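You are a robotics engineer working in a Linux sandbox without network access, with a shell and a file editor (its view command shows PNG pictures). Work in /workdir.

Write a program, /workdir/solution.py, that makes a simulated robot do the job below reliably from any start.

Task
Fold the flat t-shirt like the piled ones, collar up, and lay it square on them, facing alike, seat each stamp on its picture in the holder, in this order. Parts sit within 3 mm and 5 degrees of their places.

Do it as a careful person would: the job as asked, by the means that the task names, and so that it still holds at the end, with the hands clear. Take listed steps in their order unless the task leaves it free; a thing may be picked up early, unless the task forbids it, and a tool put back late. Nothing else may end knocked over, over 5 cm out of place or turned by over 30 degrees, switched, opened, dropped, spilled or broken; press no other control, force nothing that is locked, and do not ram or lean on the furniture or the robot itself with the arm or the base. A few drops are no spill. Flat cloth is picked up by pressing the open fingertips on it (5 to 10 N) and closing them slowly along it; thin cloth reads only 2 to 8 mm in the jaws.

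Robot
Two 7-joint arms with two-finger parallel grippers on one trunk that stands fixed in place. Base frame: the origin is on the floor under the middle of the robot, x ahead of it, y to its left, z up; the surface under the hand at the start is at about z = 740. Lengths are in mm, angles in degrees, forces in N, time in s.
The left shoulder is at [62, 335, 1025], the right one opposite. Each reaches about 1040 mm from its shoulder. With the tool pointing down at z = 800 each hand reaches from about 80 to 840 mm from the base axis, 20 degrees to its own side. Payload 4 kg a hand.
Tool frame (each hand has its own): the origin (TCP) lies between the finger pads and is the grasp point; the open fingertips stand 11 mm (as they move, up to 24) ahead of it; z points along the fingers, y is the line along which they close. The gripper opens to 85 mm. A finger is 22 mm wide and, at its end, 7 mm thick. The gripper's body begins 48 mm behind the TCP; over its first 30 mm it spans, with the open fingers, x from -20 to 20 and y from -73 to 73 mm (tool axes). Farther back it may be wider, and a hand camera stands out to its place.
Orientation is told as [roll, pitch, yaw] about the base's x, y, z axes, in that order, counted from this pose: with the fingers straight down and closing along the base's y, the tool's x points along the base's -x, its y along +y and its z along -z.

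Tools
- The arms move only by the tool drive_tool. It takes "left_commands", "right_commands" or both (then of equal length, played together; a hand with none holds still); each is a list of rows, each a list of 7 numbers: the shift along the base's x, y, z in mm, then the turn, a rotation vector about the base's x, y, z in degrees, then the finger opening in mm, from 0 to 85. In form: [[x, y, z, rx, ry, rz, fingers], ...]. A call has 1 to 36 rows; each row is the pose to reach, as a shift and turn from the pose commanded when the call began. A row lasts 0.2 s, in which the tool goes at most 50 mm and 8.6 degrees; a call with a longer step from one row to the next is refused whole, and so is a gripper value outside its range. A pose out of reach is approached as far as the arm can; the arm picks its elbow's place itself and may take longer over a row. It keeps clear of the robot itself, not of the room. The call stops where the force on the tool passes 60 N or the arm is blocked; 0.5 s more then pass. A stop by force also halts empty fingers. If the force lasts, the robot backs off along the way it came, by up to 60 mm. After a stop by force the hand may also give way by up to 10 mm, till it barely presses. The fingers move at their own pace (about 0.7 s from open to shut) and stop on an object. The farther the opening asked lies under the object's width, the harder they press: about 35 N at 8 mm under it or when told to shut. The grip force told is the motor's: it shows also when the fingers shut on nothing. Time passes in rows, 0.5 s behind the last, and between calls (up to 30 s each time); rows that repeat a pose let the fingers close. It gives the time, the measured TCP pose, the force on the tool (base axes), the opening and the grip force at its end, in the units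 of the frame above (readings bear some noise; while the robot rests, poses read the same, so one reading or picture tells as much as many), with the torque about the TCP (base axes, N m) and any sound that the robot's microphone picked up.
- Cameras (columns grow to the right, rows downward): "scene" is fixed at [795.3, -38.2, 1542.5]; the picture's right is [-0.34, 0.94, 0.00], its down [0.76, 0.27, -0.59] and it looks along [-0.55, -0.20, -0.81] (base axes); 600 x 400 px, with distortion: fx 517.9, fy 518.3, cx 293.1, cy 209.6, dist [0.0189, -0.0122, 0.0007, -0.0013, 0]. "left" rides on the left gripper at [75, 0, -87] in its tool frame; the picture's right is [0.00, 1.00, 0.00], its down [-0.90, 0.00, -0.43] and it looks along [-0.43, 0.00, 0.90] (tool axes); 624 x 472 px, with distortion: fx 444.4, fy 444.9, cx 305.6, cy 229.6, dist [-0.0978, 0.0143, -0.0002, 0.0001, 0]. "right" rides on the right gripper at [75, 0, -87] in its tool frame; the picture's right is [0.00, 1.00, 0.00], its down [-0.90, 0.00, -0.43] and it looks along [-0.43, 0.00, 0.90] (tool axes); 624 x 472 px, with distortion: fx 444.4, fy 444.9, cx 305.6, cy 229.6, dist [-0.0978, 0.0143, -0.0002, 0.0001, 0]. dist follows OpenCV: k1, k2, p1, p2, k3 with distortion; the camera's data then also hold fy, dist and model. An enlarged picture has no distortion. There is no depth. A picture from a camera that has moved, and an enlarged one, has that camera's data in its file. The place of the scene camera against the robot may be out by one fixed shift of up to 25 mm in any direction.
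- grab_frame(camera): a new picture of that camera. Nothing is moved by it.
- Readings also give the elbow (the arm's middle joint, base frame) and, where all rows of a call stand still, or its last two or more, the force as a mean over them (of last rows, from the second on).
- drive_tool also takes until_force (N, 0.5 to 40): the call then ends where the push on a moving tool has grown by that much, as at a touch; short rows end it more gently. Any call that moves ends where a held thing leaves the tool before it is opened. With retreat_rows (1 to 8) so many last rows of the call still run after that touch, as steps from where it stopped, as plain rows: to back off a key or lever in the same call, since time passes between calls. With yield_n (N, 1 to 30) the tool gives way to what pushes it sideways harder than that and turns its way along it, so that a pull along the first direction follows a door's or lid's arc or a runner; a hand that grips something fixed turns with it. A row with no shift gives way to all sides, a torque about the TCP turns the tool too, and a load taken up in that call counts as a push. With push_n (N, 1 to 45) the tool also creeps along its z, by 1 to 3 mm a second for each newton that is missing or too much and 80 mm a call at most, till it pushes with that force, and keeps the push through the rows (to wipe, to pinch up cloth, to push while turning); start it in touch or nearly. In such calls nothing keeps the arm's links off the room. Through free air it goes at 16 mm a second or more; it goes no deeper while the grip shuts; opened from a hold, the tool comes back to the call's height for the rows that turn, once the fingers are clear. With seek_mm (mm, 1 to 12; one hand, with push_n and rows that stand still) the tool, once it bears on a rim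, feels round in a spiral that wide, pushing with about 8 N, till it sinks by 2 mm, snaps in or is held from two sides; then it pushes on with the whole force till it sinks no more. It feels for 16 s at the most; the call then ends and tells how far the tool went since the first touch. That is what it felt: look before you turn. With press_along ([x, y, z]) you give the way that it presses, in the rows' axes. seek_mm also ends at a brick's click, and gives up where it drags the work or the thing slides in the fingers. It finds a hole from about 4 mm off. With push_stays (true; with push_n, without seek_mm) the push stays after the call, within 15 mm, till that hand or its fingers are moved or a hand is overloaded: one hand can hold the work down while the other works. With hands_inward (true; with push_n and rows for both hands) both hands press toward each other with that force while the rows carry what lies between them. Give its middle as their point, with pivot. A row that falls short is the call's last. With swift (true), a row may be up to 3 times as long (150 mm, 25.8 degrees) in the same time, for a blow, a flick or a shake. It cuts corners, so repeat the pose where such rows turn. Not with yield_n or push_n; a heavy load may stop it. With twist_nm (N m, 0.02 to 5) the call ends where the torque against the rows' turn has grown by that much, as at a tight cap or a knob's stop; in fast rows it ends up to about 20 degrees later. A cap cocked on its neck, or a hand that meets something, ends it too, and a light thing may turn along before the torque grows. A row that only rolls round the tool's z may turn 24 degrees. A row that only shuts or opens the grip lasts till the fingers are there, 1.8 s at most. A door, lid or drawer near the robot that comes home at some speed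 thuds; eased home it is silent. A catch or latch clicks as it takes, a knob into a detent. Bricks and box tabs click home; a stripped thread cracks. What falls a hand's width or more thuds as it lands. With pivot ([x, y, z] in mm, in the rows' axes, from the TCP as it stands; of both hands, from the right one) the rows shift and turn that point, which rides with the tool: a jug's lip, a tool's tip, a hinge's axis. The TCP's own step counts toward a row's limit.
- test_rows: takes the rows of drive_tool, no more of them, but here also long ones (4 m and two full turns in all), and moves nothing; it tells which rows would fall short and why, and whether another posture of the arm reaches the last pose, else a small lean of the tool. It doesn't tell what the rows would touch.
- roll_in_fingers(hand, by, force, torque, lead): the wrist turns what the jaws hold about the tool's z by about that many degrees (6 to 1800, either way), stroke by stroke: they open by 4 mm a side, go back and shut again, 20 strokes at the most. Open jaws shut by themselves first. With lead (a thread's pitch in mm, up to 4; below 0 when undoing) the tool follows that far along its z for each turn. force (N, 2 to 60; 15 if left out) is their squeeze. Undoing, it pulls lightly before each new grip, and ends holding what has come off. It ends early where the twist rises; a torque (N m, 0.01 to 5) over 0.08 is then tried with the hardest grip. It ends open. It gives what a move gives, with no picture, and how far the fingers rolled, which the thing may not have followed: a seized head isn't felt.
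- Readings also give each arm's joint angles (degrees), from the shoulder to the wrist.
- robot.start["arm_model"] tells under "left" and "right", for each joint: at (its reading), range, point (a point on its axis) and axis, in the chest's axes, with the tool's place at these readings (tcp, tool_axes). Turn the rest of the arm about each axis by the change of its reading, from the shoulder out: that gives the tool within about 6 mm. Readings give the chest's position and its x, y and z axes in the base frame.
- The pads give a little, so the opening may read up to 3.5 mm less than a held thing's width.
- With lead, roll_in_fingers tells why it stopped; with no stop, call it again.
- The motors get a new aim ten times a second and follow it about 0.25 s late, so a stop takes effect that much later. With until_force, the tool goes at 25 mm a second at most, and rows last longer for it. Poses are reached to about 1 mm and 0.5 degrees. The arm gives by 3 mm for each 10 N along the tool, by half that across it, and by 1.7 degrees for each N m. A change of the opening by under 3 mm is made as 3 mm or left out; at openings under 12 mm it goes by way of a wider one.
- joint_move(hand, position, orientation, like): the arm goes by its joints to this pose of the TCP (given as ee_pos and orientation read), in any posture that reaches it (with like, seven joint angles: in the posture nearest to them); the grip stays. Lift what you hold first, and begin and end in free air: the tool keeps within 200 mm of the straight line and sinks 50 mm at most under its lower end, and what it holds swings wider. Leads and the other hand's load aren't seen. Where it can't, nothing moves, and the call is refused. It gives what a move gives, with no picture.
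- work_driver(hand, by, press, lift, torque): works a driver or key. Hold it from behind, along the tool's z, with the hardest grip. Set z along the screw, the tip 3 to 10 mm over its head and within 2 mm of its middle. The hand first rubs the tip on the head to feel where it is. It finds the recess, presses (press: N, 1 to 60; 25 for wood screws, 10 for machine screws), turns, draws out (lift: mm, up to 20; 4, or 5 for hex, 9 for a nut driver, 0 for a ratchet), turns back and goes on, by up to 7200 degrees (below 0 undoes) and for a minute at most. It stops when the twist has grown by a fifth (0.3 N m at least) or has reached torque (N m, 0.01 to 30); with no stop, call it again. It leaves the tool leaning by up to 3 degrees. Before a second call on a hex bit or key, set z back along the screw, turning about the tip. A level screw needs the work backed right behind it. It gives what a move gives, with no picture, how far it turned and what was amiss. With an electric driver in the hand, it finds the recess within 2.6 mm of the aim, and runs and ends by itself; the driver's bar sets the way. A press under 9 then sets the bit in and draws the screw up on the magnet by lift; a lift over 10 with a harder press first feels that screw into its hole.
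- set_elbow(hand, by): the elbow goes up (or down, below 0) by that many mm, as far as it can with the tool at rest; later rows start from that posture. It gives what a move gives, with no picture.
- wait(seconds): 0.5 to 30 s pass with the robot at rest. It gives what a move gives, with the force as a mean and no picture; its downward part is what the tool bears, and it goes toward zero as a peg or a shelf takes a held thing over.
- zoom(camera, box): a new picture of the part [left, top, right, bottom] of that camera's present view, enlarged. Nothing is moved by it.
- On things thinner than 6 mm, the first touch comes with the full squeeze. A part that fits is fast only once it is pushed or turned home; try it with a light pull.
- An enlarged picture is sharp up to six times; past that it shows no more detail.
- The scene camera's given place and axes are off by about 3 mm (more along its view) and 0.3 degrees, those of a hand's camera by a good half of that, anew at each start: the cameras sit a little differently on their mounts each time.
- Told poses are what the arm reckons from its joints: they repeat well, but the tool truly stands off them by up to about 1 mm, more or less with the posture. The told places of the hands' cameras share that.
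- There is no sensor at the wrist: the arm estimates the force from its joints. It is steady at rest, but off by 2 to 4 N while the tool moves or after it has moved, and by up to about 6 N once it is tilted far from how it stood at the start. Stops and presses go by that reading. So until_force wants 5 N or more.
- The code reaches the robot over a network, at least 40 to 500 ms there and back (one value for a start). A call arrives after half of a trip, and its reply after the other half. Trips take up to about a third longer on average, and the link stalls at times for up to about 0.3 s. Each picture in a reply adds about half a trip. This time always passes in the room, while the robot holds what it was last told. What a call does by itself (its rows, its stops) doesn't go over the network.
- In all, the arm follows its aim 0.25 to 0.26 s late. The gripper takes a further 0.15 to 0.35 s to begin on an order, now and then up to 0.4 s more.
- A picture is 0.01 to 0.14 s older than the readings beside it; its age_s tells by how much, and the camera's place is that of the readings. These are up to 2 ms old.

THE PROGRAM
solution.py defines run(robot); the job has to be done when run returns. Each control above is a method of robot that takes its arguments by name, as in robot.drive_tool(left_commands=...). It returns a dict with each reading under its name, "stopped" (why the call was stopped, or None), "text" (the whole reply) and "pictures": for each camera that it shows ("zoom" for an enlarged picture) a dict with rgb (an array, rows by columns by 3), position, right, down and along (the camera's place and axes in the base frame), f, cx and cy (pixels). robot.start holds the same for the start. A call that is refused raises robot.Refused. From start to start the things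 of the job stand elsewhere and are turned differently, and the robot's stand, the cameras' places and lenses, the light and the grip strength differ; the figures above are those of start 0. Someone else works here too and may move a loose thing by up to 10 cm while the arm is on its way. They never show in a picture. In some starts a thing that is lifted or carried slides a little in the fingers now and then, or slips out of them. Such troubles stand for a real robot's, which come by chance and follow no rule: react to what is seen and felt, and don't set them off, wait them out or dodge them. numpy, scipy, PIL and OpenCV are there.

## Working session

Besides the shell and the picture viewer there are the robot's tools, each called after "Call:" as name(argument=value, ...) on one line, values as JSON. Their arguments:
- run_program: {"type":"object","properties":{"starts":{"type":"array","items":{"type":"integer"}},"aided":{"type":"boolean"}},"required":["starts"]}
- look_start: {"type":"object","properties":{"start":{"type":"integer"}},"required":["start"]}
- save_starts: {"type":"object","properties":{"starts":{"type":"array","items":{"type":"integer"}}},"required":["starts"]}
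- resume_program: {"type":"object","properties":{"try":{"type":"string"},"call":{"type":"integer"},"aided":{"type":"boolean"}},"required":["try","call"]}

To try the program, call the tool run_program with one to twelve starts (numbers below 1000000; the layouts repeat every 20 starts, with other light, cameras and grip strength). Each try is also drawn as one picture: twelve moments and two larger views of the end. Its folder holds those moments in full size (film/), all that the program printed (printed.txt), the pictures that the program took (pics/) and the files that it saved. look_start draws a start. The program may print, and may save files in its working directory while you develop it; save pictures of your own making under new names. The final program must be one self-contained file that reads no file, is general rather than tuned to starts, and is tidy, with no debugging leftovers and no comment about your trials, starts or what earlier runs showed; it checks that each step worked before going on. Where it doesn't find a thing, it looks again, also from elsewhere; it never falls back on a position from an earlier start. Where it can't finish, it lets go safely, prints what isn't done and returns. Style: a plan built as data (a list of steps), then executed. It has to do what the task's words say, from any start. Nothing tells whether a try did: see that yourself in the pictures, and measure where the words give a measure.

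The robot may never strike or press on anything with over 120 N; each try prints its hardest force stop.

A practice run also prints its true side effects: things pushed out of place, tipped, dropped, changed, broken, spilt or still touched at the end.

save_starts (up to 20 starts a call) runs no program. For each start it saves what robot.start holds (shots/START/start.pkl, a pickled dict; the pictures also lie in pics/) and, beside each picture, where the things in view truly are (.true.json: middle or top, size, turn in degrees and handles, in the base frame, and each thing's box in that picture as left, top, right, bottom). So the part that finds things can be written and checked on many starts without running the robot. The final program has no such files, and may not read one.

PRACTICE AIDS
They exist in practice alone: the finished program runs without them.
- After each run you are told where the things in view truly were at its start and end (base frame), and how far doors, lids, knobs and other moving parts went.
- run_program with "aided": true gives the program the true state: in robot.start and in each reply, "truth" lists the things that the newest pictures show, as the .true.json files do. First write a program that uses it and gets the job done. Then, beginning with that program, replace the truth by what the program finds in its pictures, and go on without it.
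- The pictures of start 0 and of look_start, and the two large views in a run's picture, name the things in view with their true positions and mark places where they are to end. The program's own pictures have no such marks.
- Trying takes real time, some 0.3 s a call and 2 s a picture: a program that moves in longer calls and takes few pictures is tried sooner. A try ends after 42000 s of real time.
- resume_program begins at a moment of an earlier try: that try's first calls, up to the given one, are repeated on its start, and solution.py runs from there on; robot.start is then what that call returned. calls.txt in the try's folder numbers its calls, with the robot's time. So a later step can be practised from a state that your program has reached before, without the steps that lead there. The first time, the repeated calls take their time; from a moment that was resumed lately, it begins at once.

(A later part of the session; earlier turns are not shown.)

```bash
cd /workdir && cat src/b_cloth.py
```

```text
# ---------------------------------------------------------------- seeing cloth

PILE_TOP = 40.0      # height of the pile over the table
PILE_RIM = 32.0      # height at which its outline shows
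LAID_RIM = 54.0      # the same for a shirt laid on it


class Outline:
    """A shirt from above, flat or folded, in a frame at the middle of its near edge that points to the collar."""

    def __init__(self, blob):
        self.middle = blob.middle
        rough = Frame(blob.middle, edge_angle(blob.rim))
        self.trace(blob.rim, Frame(rough.spot(rough.local(blob.rim)[:, 0].min(), 0.0), rough.angle))
        body = np.arange(0.12 * self.length, min(0.8 * self.length, 225))
        centres = (self.edge(1, body) + self.edge(-1, body)) / 2
        slope, offset = np.polyfit(body, centres, 1)
        near = np.median(self.near(offset + np.arange(-60, 60)))
        self.trace(blob.rim, Frame(self.frame.spot(near, offset + slope * near),
                                   self.frame.angle + math.degrees(math.atan(slope))))
        self.collar = self.find_collar()

    def trace(self, rim, frame):
        self.frame, self.rim = frame, frame.local(rim)
        self.length = self.rim[:, 0].max()

    def extreme(self, axis, sign, places):
        """The rim's outermost coordinate along an axis, at places on the other axis."""
        near = np.abs(self.rim[:, 1 - axis] - np.asarray(places, float)[..., None]) < 1.6
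        values = np.where(near, sign * self.rim[:, axis], -np.inf).max(-1)
        return sign * np.where(np.isfinite(values), values, 0.0)

    def edge(self, side, along):
        return self.extreme(1, side, along)

    def near(self, across):
        return self.extreme(0, -1, across)

    def far(self, across):
        return self.extreme(0, 1, across)

    def width(self, first, last):
        along = np.arange(first, last)
        return float(np.median(self.edge(1, along) - self.edge(-1, along)))

    def find_collar(self):
        """How far across the collar's middle lies: it is a notch between two peaks in the far edge."""
        across = np.arange(-160, 161)
        far = ndimage.gaussian_filter1d(self.far(across), 1.5)
        middles = np.arange(70, len(across) - 70)
        peaks = np.max([far[middles - half] + far[middles + half] for half in range(46, 62)], 0) / 2
        return float(across[middles[peaks.argmax()]])


def cloth_mask(seen):
    return ndimage.binary_opening((seen.yellow > 0.16) & (seen.warm > 0.3) & ~seen.hidden, iterations=2)


def cloth_blobs(picture, height):
    seen = colours(picture)
    return blobs(picture, cloth_mask(seen), seen.hidden, height, 6000)


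def overlook(hand, spot):
    """A hand's pose for a view of the table round a spot, clear of the trunk, the wall and the other hand."""
    if hand == "left":
        eye = np.clip(spot, [400, 0], [680, 320])
        return camera_on(eye, eye, 570)
    eye = np.clip(np.add(spot, [100, 0]), [470, -320], [720, 0])
    return camera_on(np.clip(np.subtract(spot, [15, 0]), eye - [150, 110], eye + [0, 110]), eye, 430)


def find_cloth(arms, hand, spots, height, fits):
    """Looks at the spots in turn, and again at any cloth that the picture cuts, till a whole one fits."""
    for spot in spots:
        for _ in range(3):
            arms.move({hand: overlook(hand, spot)})
            found = sorted(cloth_blobs(arms.picture(hand), height), key=lambda blob: np.linalg.norm(blob.middle - spot))
            for blob in found:
                if blob.whole and fits(blob):
                    return Outline(blob)
            cut = [blob for blob in found if not blob.whole and np.linalg.norm(blob.middle - spot) < 250]
            if not cut:
                break
            spot = cut[0].middle - [25, 0]
    return None


def look_at_shirt(job):
    spots = [(520, 100), (620, 120), (440, 220)]
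    if job.shirt:
        spots.insert(0, job.shirt.frame.spot(0.45 * job.shirt.length, 0.0))
    job.arms.go({"right": overlook("right", job.pile.middle)})
    shirt = find_cloth(job.arms, "left", spots, 5.0, lambda blob: blob.area > 45000 and np.ptp(blob.rim[:, 0]) > 300)
    if shirt is None:
        raise Trouble("the shirt is not to be seen lying open")
    job.shirt_stayed = job.shirt is not None and np.linalg.norm(shirt.middle - job.shirt.middle) < 4
    job.shirt = shirt
    LOG("shirt:", job.shirt)


def look_at_pile(job, height=PILE_RIM):
    spots = [(400, -310), (560, -310), (400, -150)]
    if job.pile:
        spots.insert(0, job.pile.middle)
    pile = find_cloth(job.arms, "right", spots, height,
                      lambda blob: blob.area > 25000 and np.ptp(blob.rim, axis=0).max() < 340)
    if pile is None:
        raise Trouble("the pile is not to be seen")
    job.pile = pile
    LOG("pile:", pile)


def lies_as_seen(arms, hand, shirt):
    """Whether, near the fingers, a hand's camera shows no table inside the shirt's outline and no cloth outside."""
    picture = arms.picture(hand)
    seen = colours(picture)
    pixels = np.argwhere((seen.lit & ~seen.hidden)[::12, ::12]) * 12
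    spots = back_project(picture, pixels[:, ::-1], 8.0)
    near = np.linalg.norm(spots - arms.tips(hand)[:2], axis=1) < 130
    rim, pixels = shirt.rim[::4].astype(np.float32), tuple(pixels[near].T)
    depth = np.array([cv2.pointPolygonTest(rim, tuple(spot), True) for spot in shirt.frame.local(spots[near])])
    wrong = (cloth_mask(seen)[pixels] & (depth < -12)) | ((seen.warm[pixels] < 0.22) & (depth > 12))
    LOG("as seen", hand, "%.3f" % wrong.mean())
    return wrong.sum() <= 0.04 * wrong.size


def survey(job):
    """Turns both cameras to the table, well clear of the wall, and finds the pile and the shirt."""
    job.arms.take_posture()
    look_at_pile(job)
    look_at_shirt(job)
    job.body_width = job.shirt.width(30, 200)


# ---------------------------------------------------------------- folding

TUCK_UP = [(15, 70), (55, 130), (115, 172), (175, 180)]   # way of the fold line: inward, and height
TUCK_DOWN = [(150, 150), (60, 62), (30, 35)]
SPREAD = {1: (-4, -1), -1: (9, 12)}             # how far inside the pile's half width a side is pinched: hem, shoulder
PINCH_ACROSS = {"left": 48.0, "right": -42.0}   # the two pinches on the strip's middle line
SIDE_YAW = {"left": 270.0, "right": 90.0}       # there the hands stand back to back, with their cameras outward
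PINCH_LEAN = {"left": 21.0, "right": 4.0}       # and lean apart, so that they keep clear of each other
CARRY_LEAN = {"left": 31.0, "right": 9.0}       # and of the wall
GATHER = 5.0                                    # each hand draws in by this much while the strip hangs


def pinch(job, spots, axes, opening, least):
    """Presses the open fingertips on the shirt at the spots and closes them along it, on at least so much cloth."""
    arms = job.arms

    def over(height):
        return {hand: tips_at([*spots[hand], TABLE + height], axes[hand], opening) for hand in HANDS}
    arms.go(over(90), over(35))
    if not job.shirt_stayed and not all(lies_as_seen(arms, hand, job.shirt) for hand in HANDS):
        raise Trouble("the shirt has moved")
    arms.go(over(5), pace=10)
    arms.set_fingers(HANDS, [opening, *np.linspace(opening, 0, round(opening / 13) + 1)], push_n=7)
    if min(arms.opening(hand) for hand in HANDS) < least:
        raise Trouble("the pinch holds too little cloth")


def fold_line(job, side, hem_width):
    """The ends of a side's fold line in the shirt's frame; `hem_width` is the width with that side still open."""
    shirt, half = job.shirt, job.pile.width(40, 170) / 2 - 3
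    flap = job.body_width / 2 - half + SPREAD[side][0]
    hem = np.median(shirt.edge(-side, np.arange(15, 60))) + side * (hem_width - flap)
    shoulder = shirt.collar + side * (half - SPREAD[side][1])
    top = max(shirt.far(shoulder + side * 15), shirt.far(shoulder - side * 15) - 15)
    return np.array([[np.clip(shirt.near(hem), -6, 6) + 18, hem], [top - 22, shoulder]])


def is_tucked(shirt, side, ends):
    """Whether a side's edge runs straight and near to its fold line."""
    along = np.arange(*ends[:, 0])
    beyond = side * (shirt.edge(side, along) - np.interp(along, *ends.T))
    LOG("tucked %.0f %.0f" % (beyond.max(), beyond.max() - np.median(beyond)))
    return beyond.max() < min(45, np.median(beyond) + 22)


def swing_under(job, side, ends):
    """Lifts the shirt by a fold line till the side hangs, and lays it down again with the side beneath."""
    arms = job.arms
    spots = dict(zip(("right", "left"), job.shirt.frame.spot(*ends.T)))
    line = Frame(spots["right"], bearing(spots["left"] - spots["right"]))
    axes = {"right": tool_axes(180 + line.angle), "left": tool_axes(180 + line.angle, 22 * line.along)}
    pinch(job, spots, axes, 42, 1.5)
    held = {hand: line.local(arms.tips(hand))[0] for hand in HANDS}
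    held["left"] += 2

    def at(inward, height, opening=0.0):
        return {hand: tips_at(line.point(held[hand], -side * inward, height), axes[hand], opening) for hand in HANDS}
    arms.move(*(at(*way) for way in TUCK_UP), pace=28)
    arms.go(*(at(*way) for way in TUCK_DOWN), pace=25)
    arms.go(at(-2, 10), pace=15)
    arms.set_fingers(HANDS, [20])
    arms.go(at(-6, 40, 20), pace=15)
    arms.go(at(-6, 200, 20))


def tuck_side(job, side):
    """Folds a side of the shirt under, and looks anew each time till it is seen to lie folded."""
    hem_width = job.shirt.width(15, 60)
    for _ in range(4):
        try:
            swing_under(job, side, fold_line(job, side, hem_width))
        except Trouble as trouble:
            print("trying again:", trouble)
            job.arms.let_go()
        look_at_shirt(job)
        if is_tucked(job.shirt, side, fold_line(job, side, hem_width)):
            return
    raise Trouble("the side does not stay folded")


def side_by_side(frame, hand, pitch=0.0, roll=0.0):
    """Axes of a hand on a line across the frame; `roll` goes from 0 at the pinch to 1 for the carry."""
    lean = PINCH_LEAN[hand] + roll * (CARRY_LEAN[hand] - PINCH_LEAN[hand])
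    return leaning(pitch * frame.along) @ tool_axes(SIDE_YAW[hand] + frame.angle, -lean * frame.across)


def pinch_middle(job):
    """Pinches the folded strip through all its layers on its middle line, and gives that line's frame."""
    arms = job.arms
    for least in (5.5, 5.5, 3.0, 3.0):
        look_at_pile(job)
        strip, fold = job.shirt, job.shirt.length / 2 - 5
        near_fold = np.arange(fold - 20, fold + 20)
        centre = np.median(strip.edge(1, near_fold) + strip.edge(-1, near_fold)) / 2
        line = Frame(strip.frame.spot(fold, centre), strip.frame.angle)
        axes = {hand: side_by_side(line, hand) for hand in HANDS}
        arms.go({"left": Pose(line.point(0, 170, 300), axes["left"], 60),
                 "right": Pose(line.point(-60, -200, 300), axes["right"], 60)})
        try:
            pinch(job, {hand: line.spot(0.0, PINCH_ACROSS[hand]) for hand in HANDS}, axes, 80, least)
            return line
        except Trouble as trouble:
            print("trying again:", trouble)
        arms.let_go()
        arms.park()
        look_at_shirt(job)
    raise Trouble("the folded strip cannot be picked up")


def fold_onto_pile(job):
    """Lifts the strip by its middle line, so that it hangs in half, and lays it on the pile, collar end first.

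    The hands stay close together while it hangs, or the sleeves' weight would swing the sides open.
    """
    arms = job.arms
    source = pinch_middle(job)
    target = Frame(job.pile.frame.spot(job.pile.length / 2 - 105, 0.0), job.pile.frame.angle)
    held = {hand: source.local(arms.tips(hand))[1] for hand in HANDS}

    def at(frame, along, height, pitch, gather, roll=1.0, opening=0.0):
        return {hand: tips_at(frame.point(along, held[hand] - np.sign(held[hand]) * gather * GATHER, height),
                              side_by_side(frame, hand, pitch, roll), opening) for hand in HANDS}
    arms.go(at(source, 0, 130, 10, 0.7, roll=0.8), at(source, 0, 270, 20, 1), pace=25)
    arms.go(at(target, 260, 270, 28, 1), pace=35)
    arms.go(at(target, 260, PILE_TOP + 202, 28, 1), at(target, 197, PILE_TOP + 148, 18, 1),
            at(target, 118, PILE_TOP + 82, 2, 0.5), pace=20)
    arms.go(at(target, 36, PILE_TOP + 22, -16, 0), pace=18)
    if min(arms.opening(hand) for hand in HANDS) < 1.5:
        raise Trouble("the shirt has slipped from the fingers")
    arms.set_fingers(HANDS, [26])
    arms.go(at(target, 29, PILE_TOP + 60, -16, 0, opening=26), pace=15)
    arms.go(at(target, 80, PILE_TOP + 190, -8, 0, opening=26))
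    arms.park()


def check_pile(job):
    """Compares the laid shirt's outline and collar with the pile as it was."""
    before = job.pile
    look_at_pile(job, LAID_RIM)
    top = job.pile
    rim = before.frame.local(top.frame.spot(*top.rim.T))
    edges = np.abs([rim.min(0) - before.rim.min(0), rim.max(0) - before.rim.max(0)]).max()
    size = np.abs(np.ptp(rim, axis=0) - np.ptp(before.rim, axis=0)).max()
    print("laid shirt: edges within %.0f mm and size within %.0f mm of the pile's, collar %.0f mm off its middle"
          % (edges, size, abs(top.collar)))
    if edges > 60:
        raise Trouble("the shirt does not lie folded on the pile")
    if max(edges, size, abs(top.collar)) > 25:
        print("not done: the shirt is not quite square on the pile")
```

```bash
cd /workdir && cat dev/v.py; cat dev/t11.py; cat dev/dbg.py; cat dev/ev2.py; cat dev/st4.py; cat src/z_plan.py
```

```text
_SP={1:(-7,-4),-1:(8,11)}
KINDS=dict(Q=dict(yaw=90,lean=(21,33,4,9),HAND_SPACING=92.,GATHER=8.,PINCH_SHIFT=4.,SPREAD=_SP),
           R=dict(yaw=90,lean=(27,33,12,9),HAND_SPACING=92.,GATHER=5.,SPREAD=_SP))
VARIANTS={203:'Q',206:'Q',12:'Q',200:'Q',207:'Q',211:'Q',10:'R',32:'R',0:'R',7:'R',11:'R',17:'R'}

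import os as _os
def _variant(job):
    s=int(_os.getcwd().split('start')[-1])
    n=VARIANTS.get(s,''); LOG('variant',s,n)
    for k,v in KINDS.get(n,{}).items():
        if k=='lean': PINCH_LEAN.update(left=v[0],right=v[2]); CARRY_LEAN.update(left=v[1],right=v[3])
        elif k=='yaw': SIDE_YAW.update(right=v)
        else: globals()[k]=v
def _truth(job,frame,cam):
    r=job.arms.robot.grab_frame(camera=cam)
    for t in r.get('truth',[]):
        if 'stamped' in t['name']: LOG('TRUTH top',t['top_z'],'corners',*[(*frame.local(c).round().astype(int).tolist(),int(c[2]-740)) for c in t['own_corners']+[t['neck']]])
def _strip(job):
    s=job.shirt; a=np.arange(30,380)
    LOG('STRIP collar %.0f'%s.collar,*['%.0f/%.0f'%(np.median(s.edge(1,np.arange(u-15,u+15)))-s.collar,np.median(s.edge(-1,np.arange(u-15,u+15)))-s.collar) for u in (40,220,370)])
def _eval(job):
    _truth(job,job.F,'scene')
    zoom_at(job.arms,np.array([*job.pile.middle,790.]),190)
def _before(job):
    job.F=job.pile.frame
def _hook(arms,name,rows,o):
    if name=='fold_onto_pile' and arms.asked['left']==0 and arms.tips('left')[2]>960:
        zoom_at(arms,(arms.tips('left')+arms.tips('right'))/2+[0,0,-60],260)
HOOK[0]=_hook
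PLAN=[("v",_variant,())]+PLAN[:3]+[("s",_strip,())]+PLAN[3:4]+[("b",_before,())]+PLAN[4:5]+[("e",_eval,())]
_print=print
def print(*a,**k):
    if not(a and a[0]=='done:'): _print(*a,**k)

# ---- development only
import time as _time, sys as _sys
_T0=_time.time(); _drive=Arms.drive; _N=[0]; HOOK=[None]; _LOG=open('dbg.txt','w')
def _logged(self,rows,**o):
    r=_drive(self,rows,**o); L=self.readings; f=lambda v:' '.join('%.0f'%x for x in v)
    fr=_sys._getframe(1)
    while fr.f_code.co_name in ('move','go','set_fingers'): fr=fr.f_back
    print('  #%s t%.0f w%.0f'%(fr.f_code.co_name[:8],L['time_s'],_time.time()-_T0),' | '.join('%s %s F %s op %.1f E %s j7 %.0f'%(h[0],f(self.tips(h)),f(L[h+'_force']),L[h+'_opening'],f(L[h+'_elbow']),L[h+'_joint angles'][6]) for h in rows),(r or '')[:160],flush=True,file=_LOG)
    if HOOK[0]: HOOK[0](self,fr.f_code.co_name,rows,o)
    return r
Arms.drive=_logged
def zoom_at(arms,P,half):
    pic=arms.robot.start['pictures'].get('scene') or arms.picture('scene')
    arms.robot.start['pictures']['scene']=pic
    x,y=project(pic,P); r=half*pic['f']/((np.array(P)-pic['position'])@pic['along'])
    x=np.clip(x,r,600-r); y=np.clip(y,r*.75,400-r*.75)
    if x>-1e3: arms.robot.zoom(camera='scene',box=[int(max(0,x-r)),int(max(0,y-r*.75)),int(min(600,x+r)),int(min(400,y+r*.75))])
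def hook_cloth(arms,name,rows,o):
    if name in ('tuck_side','fold_onto_pile') and arms.asked['left']==0:
        P=(arms.tips('left')+arms.tips('right'))/2; P[2]=(P[2]+740)/2
        zoom_at(arms,P,300)
def LOG(*a,quiet=False):
    if not quiet: print(*a,flush=True,file=_LOG)
np.set_printoptions(suppress=True,precision=1,linewidth=200)
Outline.__str__=lambda self:"%.0f x %.0f mm at %.0f, %.0f, turned %.1f degrees"%(self.length,np.ptp(self.rim[:,1]),*self.frame.spot(self.length/2,0.0),self.frame.angle)
"""usage: ev2.py run [cols] -> dev/m.jpg rectified final views with the pile's rectangle (works on clean runs)"""
import sys,glob,re,json; sys.path.insert(0,'dev')
from cam import load
exec(open('src/a_base.py').read()+open('src/b_cloth.py').read())
tiles=[]
def pile(p,h):
    b=[b for b in cloth_blobs(p,h) if b.whole and b.area>25000 and np.ptp(b.rim,axis=0).max()<340]
    return Outline(b[0]) if b else None
for d in sorted(glob.glob(f'runs/{sys.argv[1]}_*'),key=lambda d:int(d.split('start')[1])):
    ps=[p for p in map(load,sorted(glob.glob(d+'/pics/*_right.png'))) if abs(p['position'][2]-1170)<15]
    if len(ps)<2: continue
    B=pile(ps[-2],PILE_RIM); T=pile(ps[-1],LAID_RIM); F=B.frame; L=B.length; p=ps[-1]
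    if T:
        rim=F.local(T.frame.spot(*T.rim.T))
        w=[T.width(a,a+20) for a in (20,70,120,170)]
        print(d[5:],'pile %.0fx%.0f'%(L,np.ptp(B.rim[:,1])),'laid u %.0f..%.0f v %.0f..%.0f'%(rim[:,0].min(),rim[:,0].max(),rim[:,1].min(),rim[:,1].max()),'size %.0fx%.0f'%tuple(np.ptp(rim,axis=0)),'w',np.round(w),'ang %.1f'%(T.frame.angle-F.angle))
    u,v=np.meshgrid(np.arange(270,-40,-.8),np.arange(140,-140,-.8),indexing='ij')
    P=np.concatenate([F.spot(u,v),np.full(u.shape+(1,),TABLE+54)],-1)
    im=np.stack([sample(p,p['rgb'][...,c].astype(np.float32),P) for c in range(3)],-1)
    im=np.clip(im*200/np.percentile(im,95),0,255).astype(np.uint8).copy()
    px=lambda u,v:(int((140-v)/.8),int((270-u)/.8))
    cv2.rectangle(im,px(L/2+114.5,94.5),px(L/2-114.5,-94.5),(255,0,0),1)
    cv2.putText(im,d[5:],(2,14),0,.45,(0,0,255),1)
    tiles.append(im)
n=int(sys.argv[2]) if len(sys.argv)>2 else 4
while len(tiles)%n: tiles.append(np.zeros_like(tiles[0]))
cv2.imwrite('dev/m.jpg',np.vstack([np.hstack(tiles[i:i+n]) for i in range(0,len(tiles),n)])[...,::-1],[1,92])
"""edges relative to the collar after each tuck (hem, middle, shoulder) and the shirt's sideways shift"""
import sys,glob,re,json; sys.path.insert(0,'dev')
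from cam import load
exec(open('src/a_base.py').read()+open('src/b_cloth.py').read())
rows=[]
for r in sys.argv[1:]:
  for d in sorted(glob.glob(f'runs/{r}_*'),key=lambda d:int(d.split('start')[1])):
    S=[]
    for f in sorted(glob.glob(d+'/pics/*_left.png')):
        p=load(f)
        if abs(p['position'][2]-1310)>15: continue
        b=[b for b in cloth_blobs(p,5.) if b.whole and b.area>45000 and np.ptp(b.rim[:,0])>300]
        if b: S.append(Outline(b[0]))
    w=[s.width(30,200) for s in S]
    try:
        a=[s for s,x in zip(S,w) if x>300][-1]; b=[s for s,x in zip(S,w) if 215<x<300][-1]; c=[s for s,x in zip(S,w) if x<215][0]
    except IndexError: continue
    F=Frame(a.frame.spot(0,a.collar),a.frame.angle)
    def e(s,side,u): return np.median(s.edge(side,np.arange(u-15,u+15)))-s.collar
    sh=lambda s:F.local(s.frame.spot(420.,s.collar))[1]
    row=[e(b,1,40),e(b,1,220),e(b,1,370),e(b,-1,40),e(b,-1,220),sh(b),b.frame.angle-a.frame.angle,e(c,1,40),e(c,1,220),e(c,1,370),e(c,-1,40),e(c,-1,220),e(c,-1,370),sh(c)-sh(b),c.frame.angle-b.frame.angle]
    rows.append(row+[c.width(200,240),c.width(355,385)])
    print(d[5:].replace('start','').ljust(8),'1: L %3.0f %3.0f %3.0f R %4.0f %4.0f sh %3.0f a %4.1f | 2: L %3.0f %3.0f %3.0f R %3.0f %3.0f %3.0f sh %3.0f a %4.1f'%tuple(row),'| W %.0f %.0f'%tuple(rows[-1][-2:]))
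R=np.array(rows); np.set_printoptions(precision=1,suppress=True,linewidth=200); print(R.mean(0)); print(R.std(0)); np.save('dev/st4.npy',R)


# ---------------------------------------------------------------- the plan

class Job:
    """The arms, and what has been seen of the things."""

    def __init__(self, robot):
        self.arms = Arms(robot)
        self.shirt = self.body_width = self.pile = self.pockets = None
        self.shirt_stayed = False   # whether two looks in a row showed the shirt in the same place


def make_room(job):
    job.arms.go({"left": Pose(PARK["left"] + [-30, 200, 0], tool_axes(250), 85.0)})


def clear_hands(job):
    job.arms.park()


PLAN = [
    ("find the pile and the shirt", survey, ()),
    ("fold the shirt's left side under", tuck_side, (1,)),
    ("fold the shirt's right side under", tuck_side, (-1,)),
    ("fold the shirt in half onto the pile", fold_onto_pile, ()),
    ("check the shirt on the pile", check_pile, ()),
    ("take the left hand aside", make_room, ()),
    ("read the pictures in the holder", read_holder, ()),
    ("find the stamps", find_stamps, ()),
    ("seat the stamp of the right pocket", seat_stamp, (0,)),
    ("seat the stamp of the middle pocket", seat_stamp, (1,)),
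    ("seat the stamp of the left pocket", seat_stamp, (2,)),
    ("check the stamps in the holder", check_holder, ()),
    ("take the hands clear", clear_hands, ()),
]


def run(robot):
    job = Job(robot)
    for index, (name, step, arguments) in enumerate(PLAN):
        try:
            step(job, *arguments)
        except Exception as trouble:
            print("stopped, since", trouble)
            print("not done:", "; ".join(name for name, _, _ in PLAN[index:]))
            with contextlib.suppress(robot.Refused):
                job.arms.let_go()
            return
        print("done:", name)
```

```bash
cd /workdir && python3 dev/ev2.py 034 4 && python3 dev/st4.py 034
```

```text
034_start252 pile 225x184 laid u -1..233 v -93..88 size 233x181 w [162. 171. 178. 180.] ang -2.0
034_start253 pile 224x183 laid u -3..230 v -104..101 size 233x205 w [171. 188. 196. 201.] ang 1.6
034_start254 pile 225x183 laid u 2..235 v -100..95 size 233x195 w [170. 179. 185. 192.] ang -0.4
034_start255 pile 225x186 laid u -2..230 v -113..97 size 232x210 w [181. 187. 196. 207.] ang -2.4
034_start256 pile 225x184 laid u 3..237 v -102..106 size 234x208 w [168. 177. 198. 206.] ang 1.0
034_start257 pile 224x183 laid u 1..239 v -112..96 size 238x208 w [168. 175. 185. 204.] ang -3.3
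034_start258 pile 224x183 laid u 1..224 v -94..88 size 224x182 w [168. 177. 179. 181.] ang -0.4
034_start259 pile 227x185 laid u -4..232 v -95..89 size 236x184 w [163. 176. 182. 182.] ang -1.7
034_start261 pile 224x182 laid u -5..237 v -96..97 size 242x192 w [165. 173. 186. 192.] ang 1.0
034_start262 pile 224x184 laid u 5..234 v -107..99 size 229x206 w [170. 182. 195. 205.] ang -1.1
034_start263 pile 224x183 laid u -1..234 v -92..89 size 235x182 w [160. 169. 174. 180.] ang -1.5
034_start265 pile 226x184 laid u -3..230 v -100..88 size 232x188 w [175. 183. 187. 185.] ang -0.6
034_252  1: L  82  84  83 R -158 -161 sh  24 a  0.1 | 2: L  88  86  84 R -76 -77 -76 sh -21 a -0.5 | W 163 161
034_253  1: L  79  81  81 R -158 -159 sh  28 a -0.4 | 2: L 101  99  99 R -84 -83 -80 sh -19 a -0.8 | W 181 179
034_254  1: L  88  92  91 R -151 -154 sh  21 a  0.3 | 2: L  99 101  98 R -74 -77 -77 sh -17 a -0.4 | W 178 175
034_255  1: L  87  89  89 R -163 -165 sh  28 a -0.3 | 2: L 103 101  97 R -73 -72 -70 sh -22 a  0.9 | W 173 168
034_256  1: L  84  86  85 R -151 -155 sh  23 a -0.1 | 2: L  83  79  90 R -100 -95 -86 sh -15 a -3.9 | W 175 176
034_257  1: L  81  81  81 R -160 -162 sh  27 a -0.3 | 2: L  86  86  86 R -79 -80 -77 sh -19 a -0.9 | W 166 163
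034_258  1: L  86  87  88 R -159 -160 sh  26 a -0.8 | 2: L  89  88  89 R -83 -80 -79 sh -18 a -1.5 | W 167 168
034_259  1: L  86  87  89 R -161 -161 sh  25 a -0.3 | 2: L  86  85  84 R -83 -79 -77 sh -19 a -0.8 | W 164 161
034_261  1: L  88  87  85 R -156 -156 sh  22 a -0.0 | 2: L  86  85  86 R -89 -90 -84 sh -11 a -1.5 | W 175 170
034_262  1: L  84  85  82 R -161 -163 sh  29 a -0.6 | 2: L  98  95  97 R -79 -76 -74 sh -23 a -1.2 | W 170 170
034_263  1: L  84  85  85 R -160 -161 sh  23 a -0.4 | 2: L  83  80  81 R -88 -86 -83 sh -17 a -1.4 | W 166 164
034_265  1: L  91  92  86 R -158 -159 sh  27 a  0.3 | 2: L  99  97  87 R -80 -80 -78 sh -15 a -0.8 | W 177 166
[  85.    86.3   85.5 -158.1 -159.6   25.3   -0.2   91.8   90.1   89.9  -82.3  -81.1  -78.5  -17.9   -1.1  171.2  168.5]
[3.2 3.4 3.1 3.6 3.3 2.6 0.3 7.2 7.6 6.1 7.1 6.2 4.2 3.2 1.1 5.8 5.8]
```

View /workdir/dev/m.jpg

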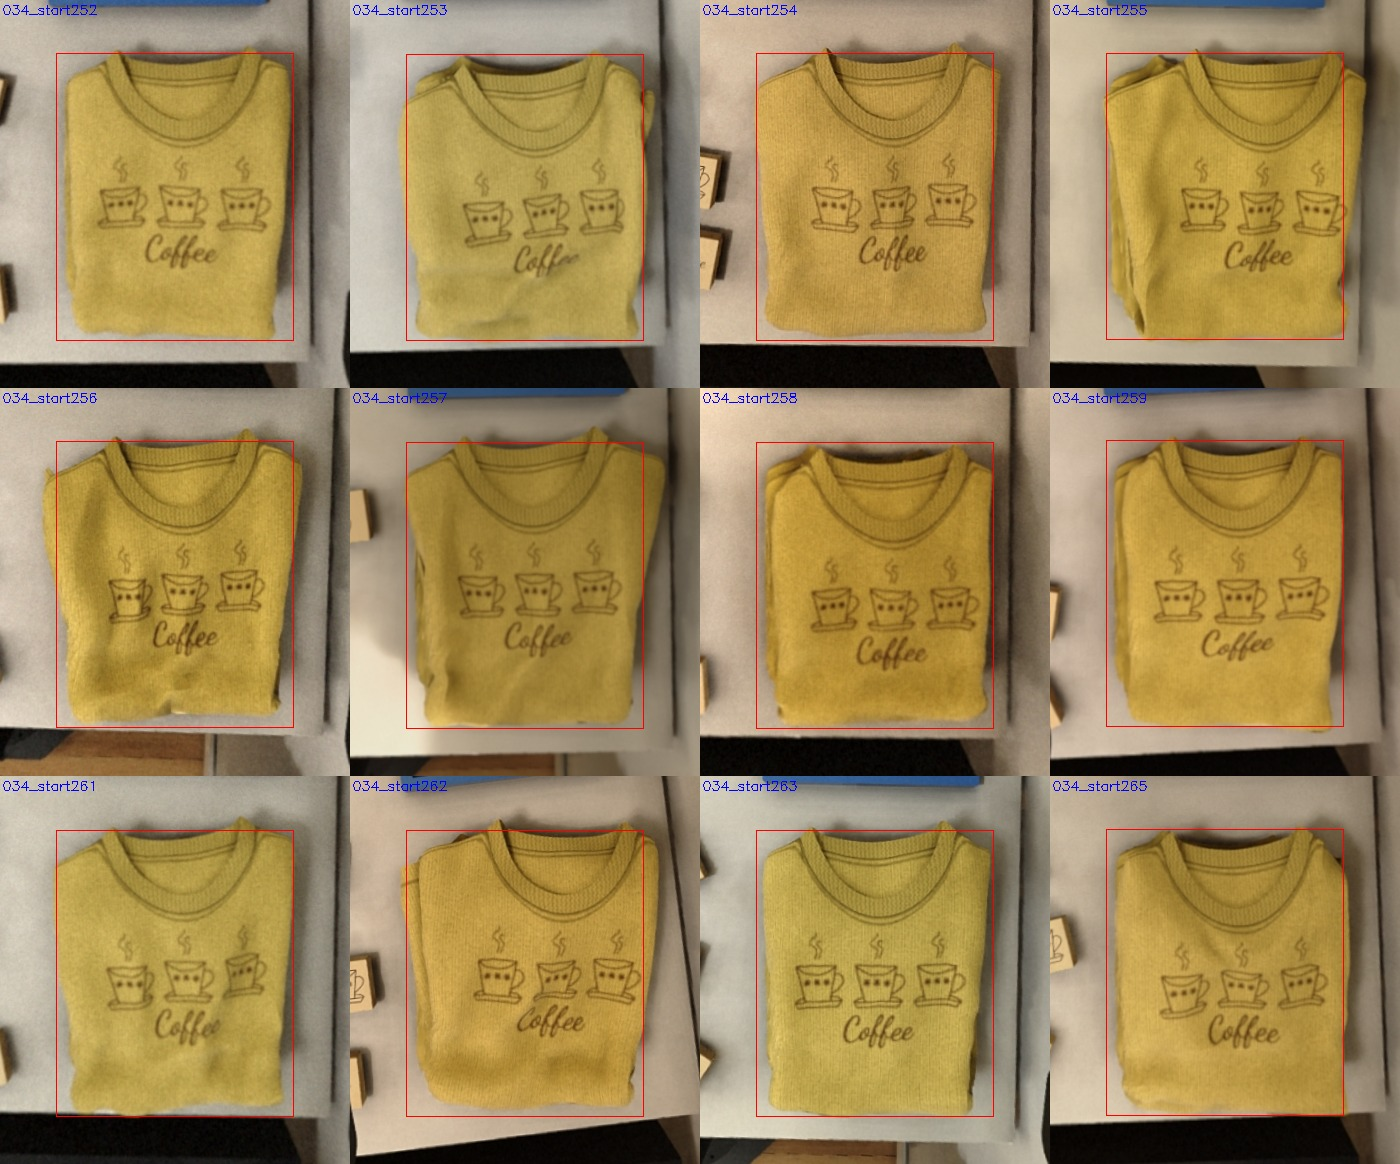

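```bash
cd /workdir && ls runs | cut -c1-3 | uniq -c | tr '\n' ' '; echo; for r in 029 030 031 032 033; do python3 dev/st4.py $r 2>/dev/null; done
```

```text
      1 002       1 003       1 004       1 005       1 006       1 007       2 008       1 009       4 010       5 011       3 012       6 013       6 014      12 015       8 016      10 017      12 018      12 019      12 020      12 021      12 022      12 023       8 024       8 025       1 026       6 027      11 028      12 029      12 030      12 031      12 032       2 033      12 034 
029_200  1: L  88  90  88 R -150 -152 sh  20 a -0.3 | 2: L  75  75  76 R -97 -98 -94 sh  -7 a -0.8 | W 173 170
029_201  1: L  86  89  89 R -155 -158 sh  26 a -0.4 | 2: L  90  93  91 R -81 -83 -85 sh -14 a  0.2 | W 176 176
029_202  1: L  89  83  85 R -166 -163 sh  24 a -1.0 | 2: L  88  78  79 R -97 -88 -82 sh -11 a -0.8 | W 166 161
029_203  1: L  90  91  91 R -156 -159 sh  22 a  0.3 | 2: L  85  86  88 R -91 -94 -87 sh -13 a -1.3 | W 180 175
029_204  1: L  88  87  87 R -161 -162 sh  28 a  0.5 | 2: L  82  77  70 R -89 -83 -79 sh -23 a -1.8 | W 160 148
029_205  1: L  88  87  82 R -158 -159 sh  32 a  0.5 | 2: L  73  74  81 R -93 -95 -88 sh -13 a -2.2 | W 170 169
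029_206  1: L  80  84  83 R -159 -162 sh  30 a  0.3 | 2: L  89  83  82 R -87 -81 -75 sh -26 a -1.3 | W 164 158
029_207  1: L  89  87  88 R -164 -163 sh  22 a -1.9 | 2: L  78  79  85 R -109 -106 -96 sh  -2 a -0.9 | W 185 181
029_208  1: L  84  87  81 R -160 -161 sh  29 a -0.4 | 2: L  86  82  81 R -89 -85 -79 sh -21 a -1.2 | W 168 160
029_209  1: L  87  90  90 R -157 -159 sh  15 a -1.2 | 2: L  94  95  95 R -87 -87 -87 sh -17 a -0.8 | W 183 183
029_210  1: L  93  93  93 R -160 -161 sh  21 a -0.9 | 2: L  93  91  85 R -85 -83 -82 sh -18 a -0.3 | W 174 167
029_211  1: L  85  86  84 R -155 -156 sh  24 a -0.2 | 2: L  75  74  76 R -99 -97 -94 sh -14 a -1.4 | W 171 171
[  87.2   87.8   86.9 -158.6 -159.6   24.5   -0.4   84.    82.3   82.5  -92.1  -90.1  -85.8  -14.9   -1.1  172.5  168.3]
[3.  2.8 3.6 4.1 3.  4.6 0.7 7.2 7.  6.7 7.3 7.5 6.3 6.3 0.6 7.3 9.6]
030_200  1: L  82  83  82 R -158 -159 sh  27 a -0.2 | 2: L  84  80  82 R -91 -87 -87 sh -14 a -0.2 | W 168 169
030_203  1: L  88  91  92 R -158 -161 sh  22 a -0.1 | 2: L  96  90  88 R -87 -81 -80 sh -20 a -1.3 | W 171 168
030_207  1: L  86  83  85 R -170 -167 sh  29 a -1.5 | 2: L  97  93  92 R -87 -82 -81 sh -15 a  1.7 | W 175 174
030_211  1: L  85  88  88 R -152 -155 sh  22 a -0.3 | 2: L  82  82  83 R -90 -93 -93 sh -15 a -0.4 | W 175 176
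030_220  1: L  86  86  87 R -157 -159 sh  27 a -0.2 | 2: L  85  84  86 R -93 -92 -84 sh -16 a -0.6 | W 175 170
030_223  1: L  87  86  85 R -161 -161 sh  30 a  0.2 | 2: L  85  83  81 R -99 -97 -90 sh -13 a -1.3 | W 180 171
030_227  1: L  85  88  89 R -157 -161 sh  27 a -0.2 | 2: L  74  74  77 R -98 -97 -91 sh -14 a -1.7 | W 171 169
030_231  1: L  83  83  82 R -160 -163 sh  31 a -0.3 | 2: L  88  86  85 R -90 -88 -83 sh -17 a -0.5 | W 173 168
030_240  1: L  87  86  81 R -157 -159 sh  27 a  0.4 | 2: L  84  82  83 R -89 -88 -84 sh -21 a -1.6 | W 170 167
030_243  1: L  86  86  84 R -159 -161 sh  28 a  0.6 | 2: L  81  80  83 R -97 -97 -93 sh -13 a -1.4 | W 178 177
030_247  1: L  89  90  90 R -157 -159 sh  18 a -0.4 | 2: L  79  77  79 R -95 -94 -92 sh -16 a -2.6 | W 171 170
030_251  1: L  89  90  91 R -160 -161 sh  28 a  0.4 | 2: L  90  89  90 R -91 -90 -85 sh -19 a -1.5 | W 179 175
[  86.1   86.9   86.3 -158.8 -160.4   26.4   -0.1   85.3   83.4   84.   -92.3  -90.5  -87.   -16.    -1.   173.8  171.1]
[2.1 2.8 3.6 3.9 2.7 3.6 0.5 6.4 5.2 4.2 4.1 5.3 4.5 2.7 1.  3.7 3.2]
031_4    1: L  85  84  82 R -165 -165 sh  32 a  0.1 | 2: L  80  78  80 R -84 -82 -81 sh -21 a -0.5 | W 162 160
031_6    1: L  88  84  83 R -169 -167 sh  28 a -0.4 | 2: L  93  84  82 R -98 -90 -83 sh -24 a -1.7 | W 173 165
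031_10   1: L  91  92  89 R -158 -160 sh  25 a  0.8 | 2: L  83  80  78 R -90 -88 -85 sh -21 a -2.8 | W 167 163
031_12   1: L  88  88  90 R -161 -162 sh  26 a  0.2 | 2: L 102 102  99 R -78 -79 -81 sh -21 a  1.1 | W 180 180
031_24   1: L  86  86  88 R -159 -160 sh  25 a -0.3 | 2: L  88  88  89 R -93 -91 -86 sh -18 a -0.9 | W 179 175
031_32   1: L  94  95  91 R -155 -158 sh  28 a  1.5 | 2: L 102 102  97 R -86 -87 -85 sh -17 a -0.6 | W 189 182
031_52   1: L  87  87  79 R -161 -161 sh  30 a  0.5 | 2: L  89  83  81 R -96 -94 -87 sh -14 a -1.0 | W 177 168
031_203  1: L  97  99  94 R -152 -157 sh  21 a  0.7 | 2: L  95  96  96 R -85 -85 -83 sh -20 a -2.3 | W 181 178
031_204  1: L  83  82  80 R -169 -168 sh  36 a -0.4 | 2: L  86  83  82 R -85 -82 -79 sh -20 a  0.4 | W 166 162
031_206  1: L  79  80  81 R -163 -164 sh  31 a -0.3 | 2: L  93  88  85 R -85 -80 -78 sh -23 a -0.1 | W 169 163
031_223  1: L  84  86  87 R -157 -160 sh  25 a -0.3 | 2: L  88  85  84 R -90 -88 -92 sh -17 a -2.2 | W 174 175
031_243  1: L  88  88  83 R -160 -160 sh  32 a  1.0 | 2: L  81  77  81 R -99 -96 -89 sh -14 a -1.7 | W 173 169
[  87.5   87.6   85.5 -160.7 -161.9   28.3    0.3   90.    87.2   86.1  -89.   -87.   -84.   -19.2   -1.   174.2  170.1]
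[4.5 5.2 4.6 5.  3.2 3.8 0.6 6.9 8.1 6.9 6.1 5.2 3.7 3.1 1.1 7.3 7.3]
032_0    1: L  85  86  89 R -162 -164 sh  24 a -0.7 | 2: L  94  94  91 R -76 -76 -75 sh -17 a  1.4 | W 170 167
032_7    1: L  97  97  94 R -159 -160 sh  23 a  0.2 | 2: L  98  99 104 R -79 -82 -79 sh -18 a -1.2 | W 181 183
032_10   1: L  88  88  84 R -162 -162 sh  30 a  0.8 | 2: L  88  85  83 R -84 -81 -81 sh -17 a -1.2 | W 166 164
032_11   1: L  86  86  85 R -162 -161 sh  30 a  0.3 | 2: L  89  84  82 R -87 -83 -81 sh -15 a -0.7 | W 167 163
032_12   1: L  89  90  91 R -160 -162 sh  25 a  0.2 | 2: L  87  89  97 R -84 -85 -81 sh -18 a -0.6 | W 174 178
032_17   1: L  87  90  88 R -163 -165 sh  26 a -0.7 | 2: L  96  93  90 R -73 -72 -71 sh -20 a  0.7 | W 166 160
032_32   1: L  85  86  88 R -162 -162 sh  27 a -0.0 | 2: L  92  90  94 R -90 -88 -82 sh -20 a -1.9 | W 178 176
032_200  1: L  85  86  86 R -153 -155 sh  23 a -0.4 | 2: L  76  79  81 R -90 -94 -85 sh -18 a -2.7 | W 172 167
032_203  1: L  86  88  90 R -162 -164 sh  22 a -0.7 | 2: L  97  95  94 R -79 -78 -76 sh -16 a  1.1 | W 173 170
032_206  1: L  88  88  87 R -159 -161 sh  29 a  1.3 | 2: L  89  85  82 R -82 -76 -77 sh -21 a -0.7 | W 161 160
032_207  1: L  87  88  91 R -160 -161 sh  20 a -0.6 | 2: L  89  86  88 R -86 -86 -85 sh  -9 a  0.1 | W 173 173
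032_211  1: L  90  91  89 R -152 -153 sh  21 a -0.2 | 2: L  72  73  78 R -98 -98 -94 sh  -9 a -2.0 | W 171 172
[  87.8   88.6   88.5 -159.6 -160.9   25.    -0.    88.8   87.7   88.8  -84.   -83.3  -80.6  -16.6   -0.6  171.1  169.4]
[3.1 3.1 2.7 3.5 3.4 3.3 0.6 7.6 7.1 7.5 6.6 7.2 5.8 3.9 1.2 5.3 6.9]
033_7    1: L  92  92  93 R -165 -164 sh  16 a -1.7 | 2: L  99  99 101 R -81 -83 -74 sh -17 a -0.4 | W 182 175
033_206  1: L  84  84  82 R -162 -164 sh  27 a -0.5 | 2: L  82  82  82 R -85 -85 -80 sh -22 a -1.6 | W 167 163
[  87.6   87.9   87.5 -163.3 -164.1   21.3   -1.1   90.4   90.2   91.3  -83.2  -84.   -77.3  -19.5   -1.   174.2  168.9]
[4.  4.4 5.4 1.2 0.  5.6 0.6 8.1 8.6 9.4 2.  1.4 2.8 2.2 0.6 7.3 6.2]
```

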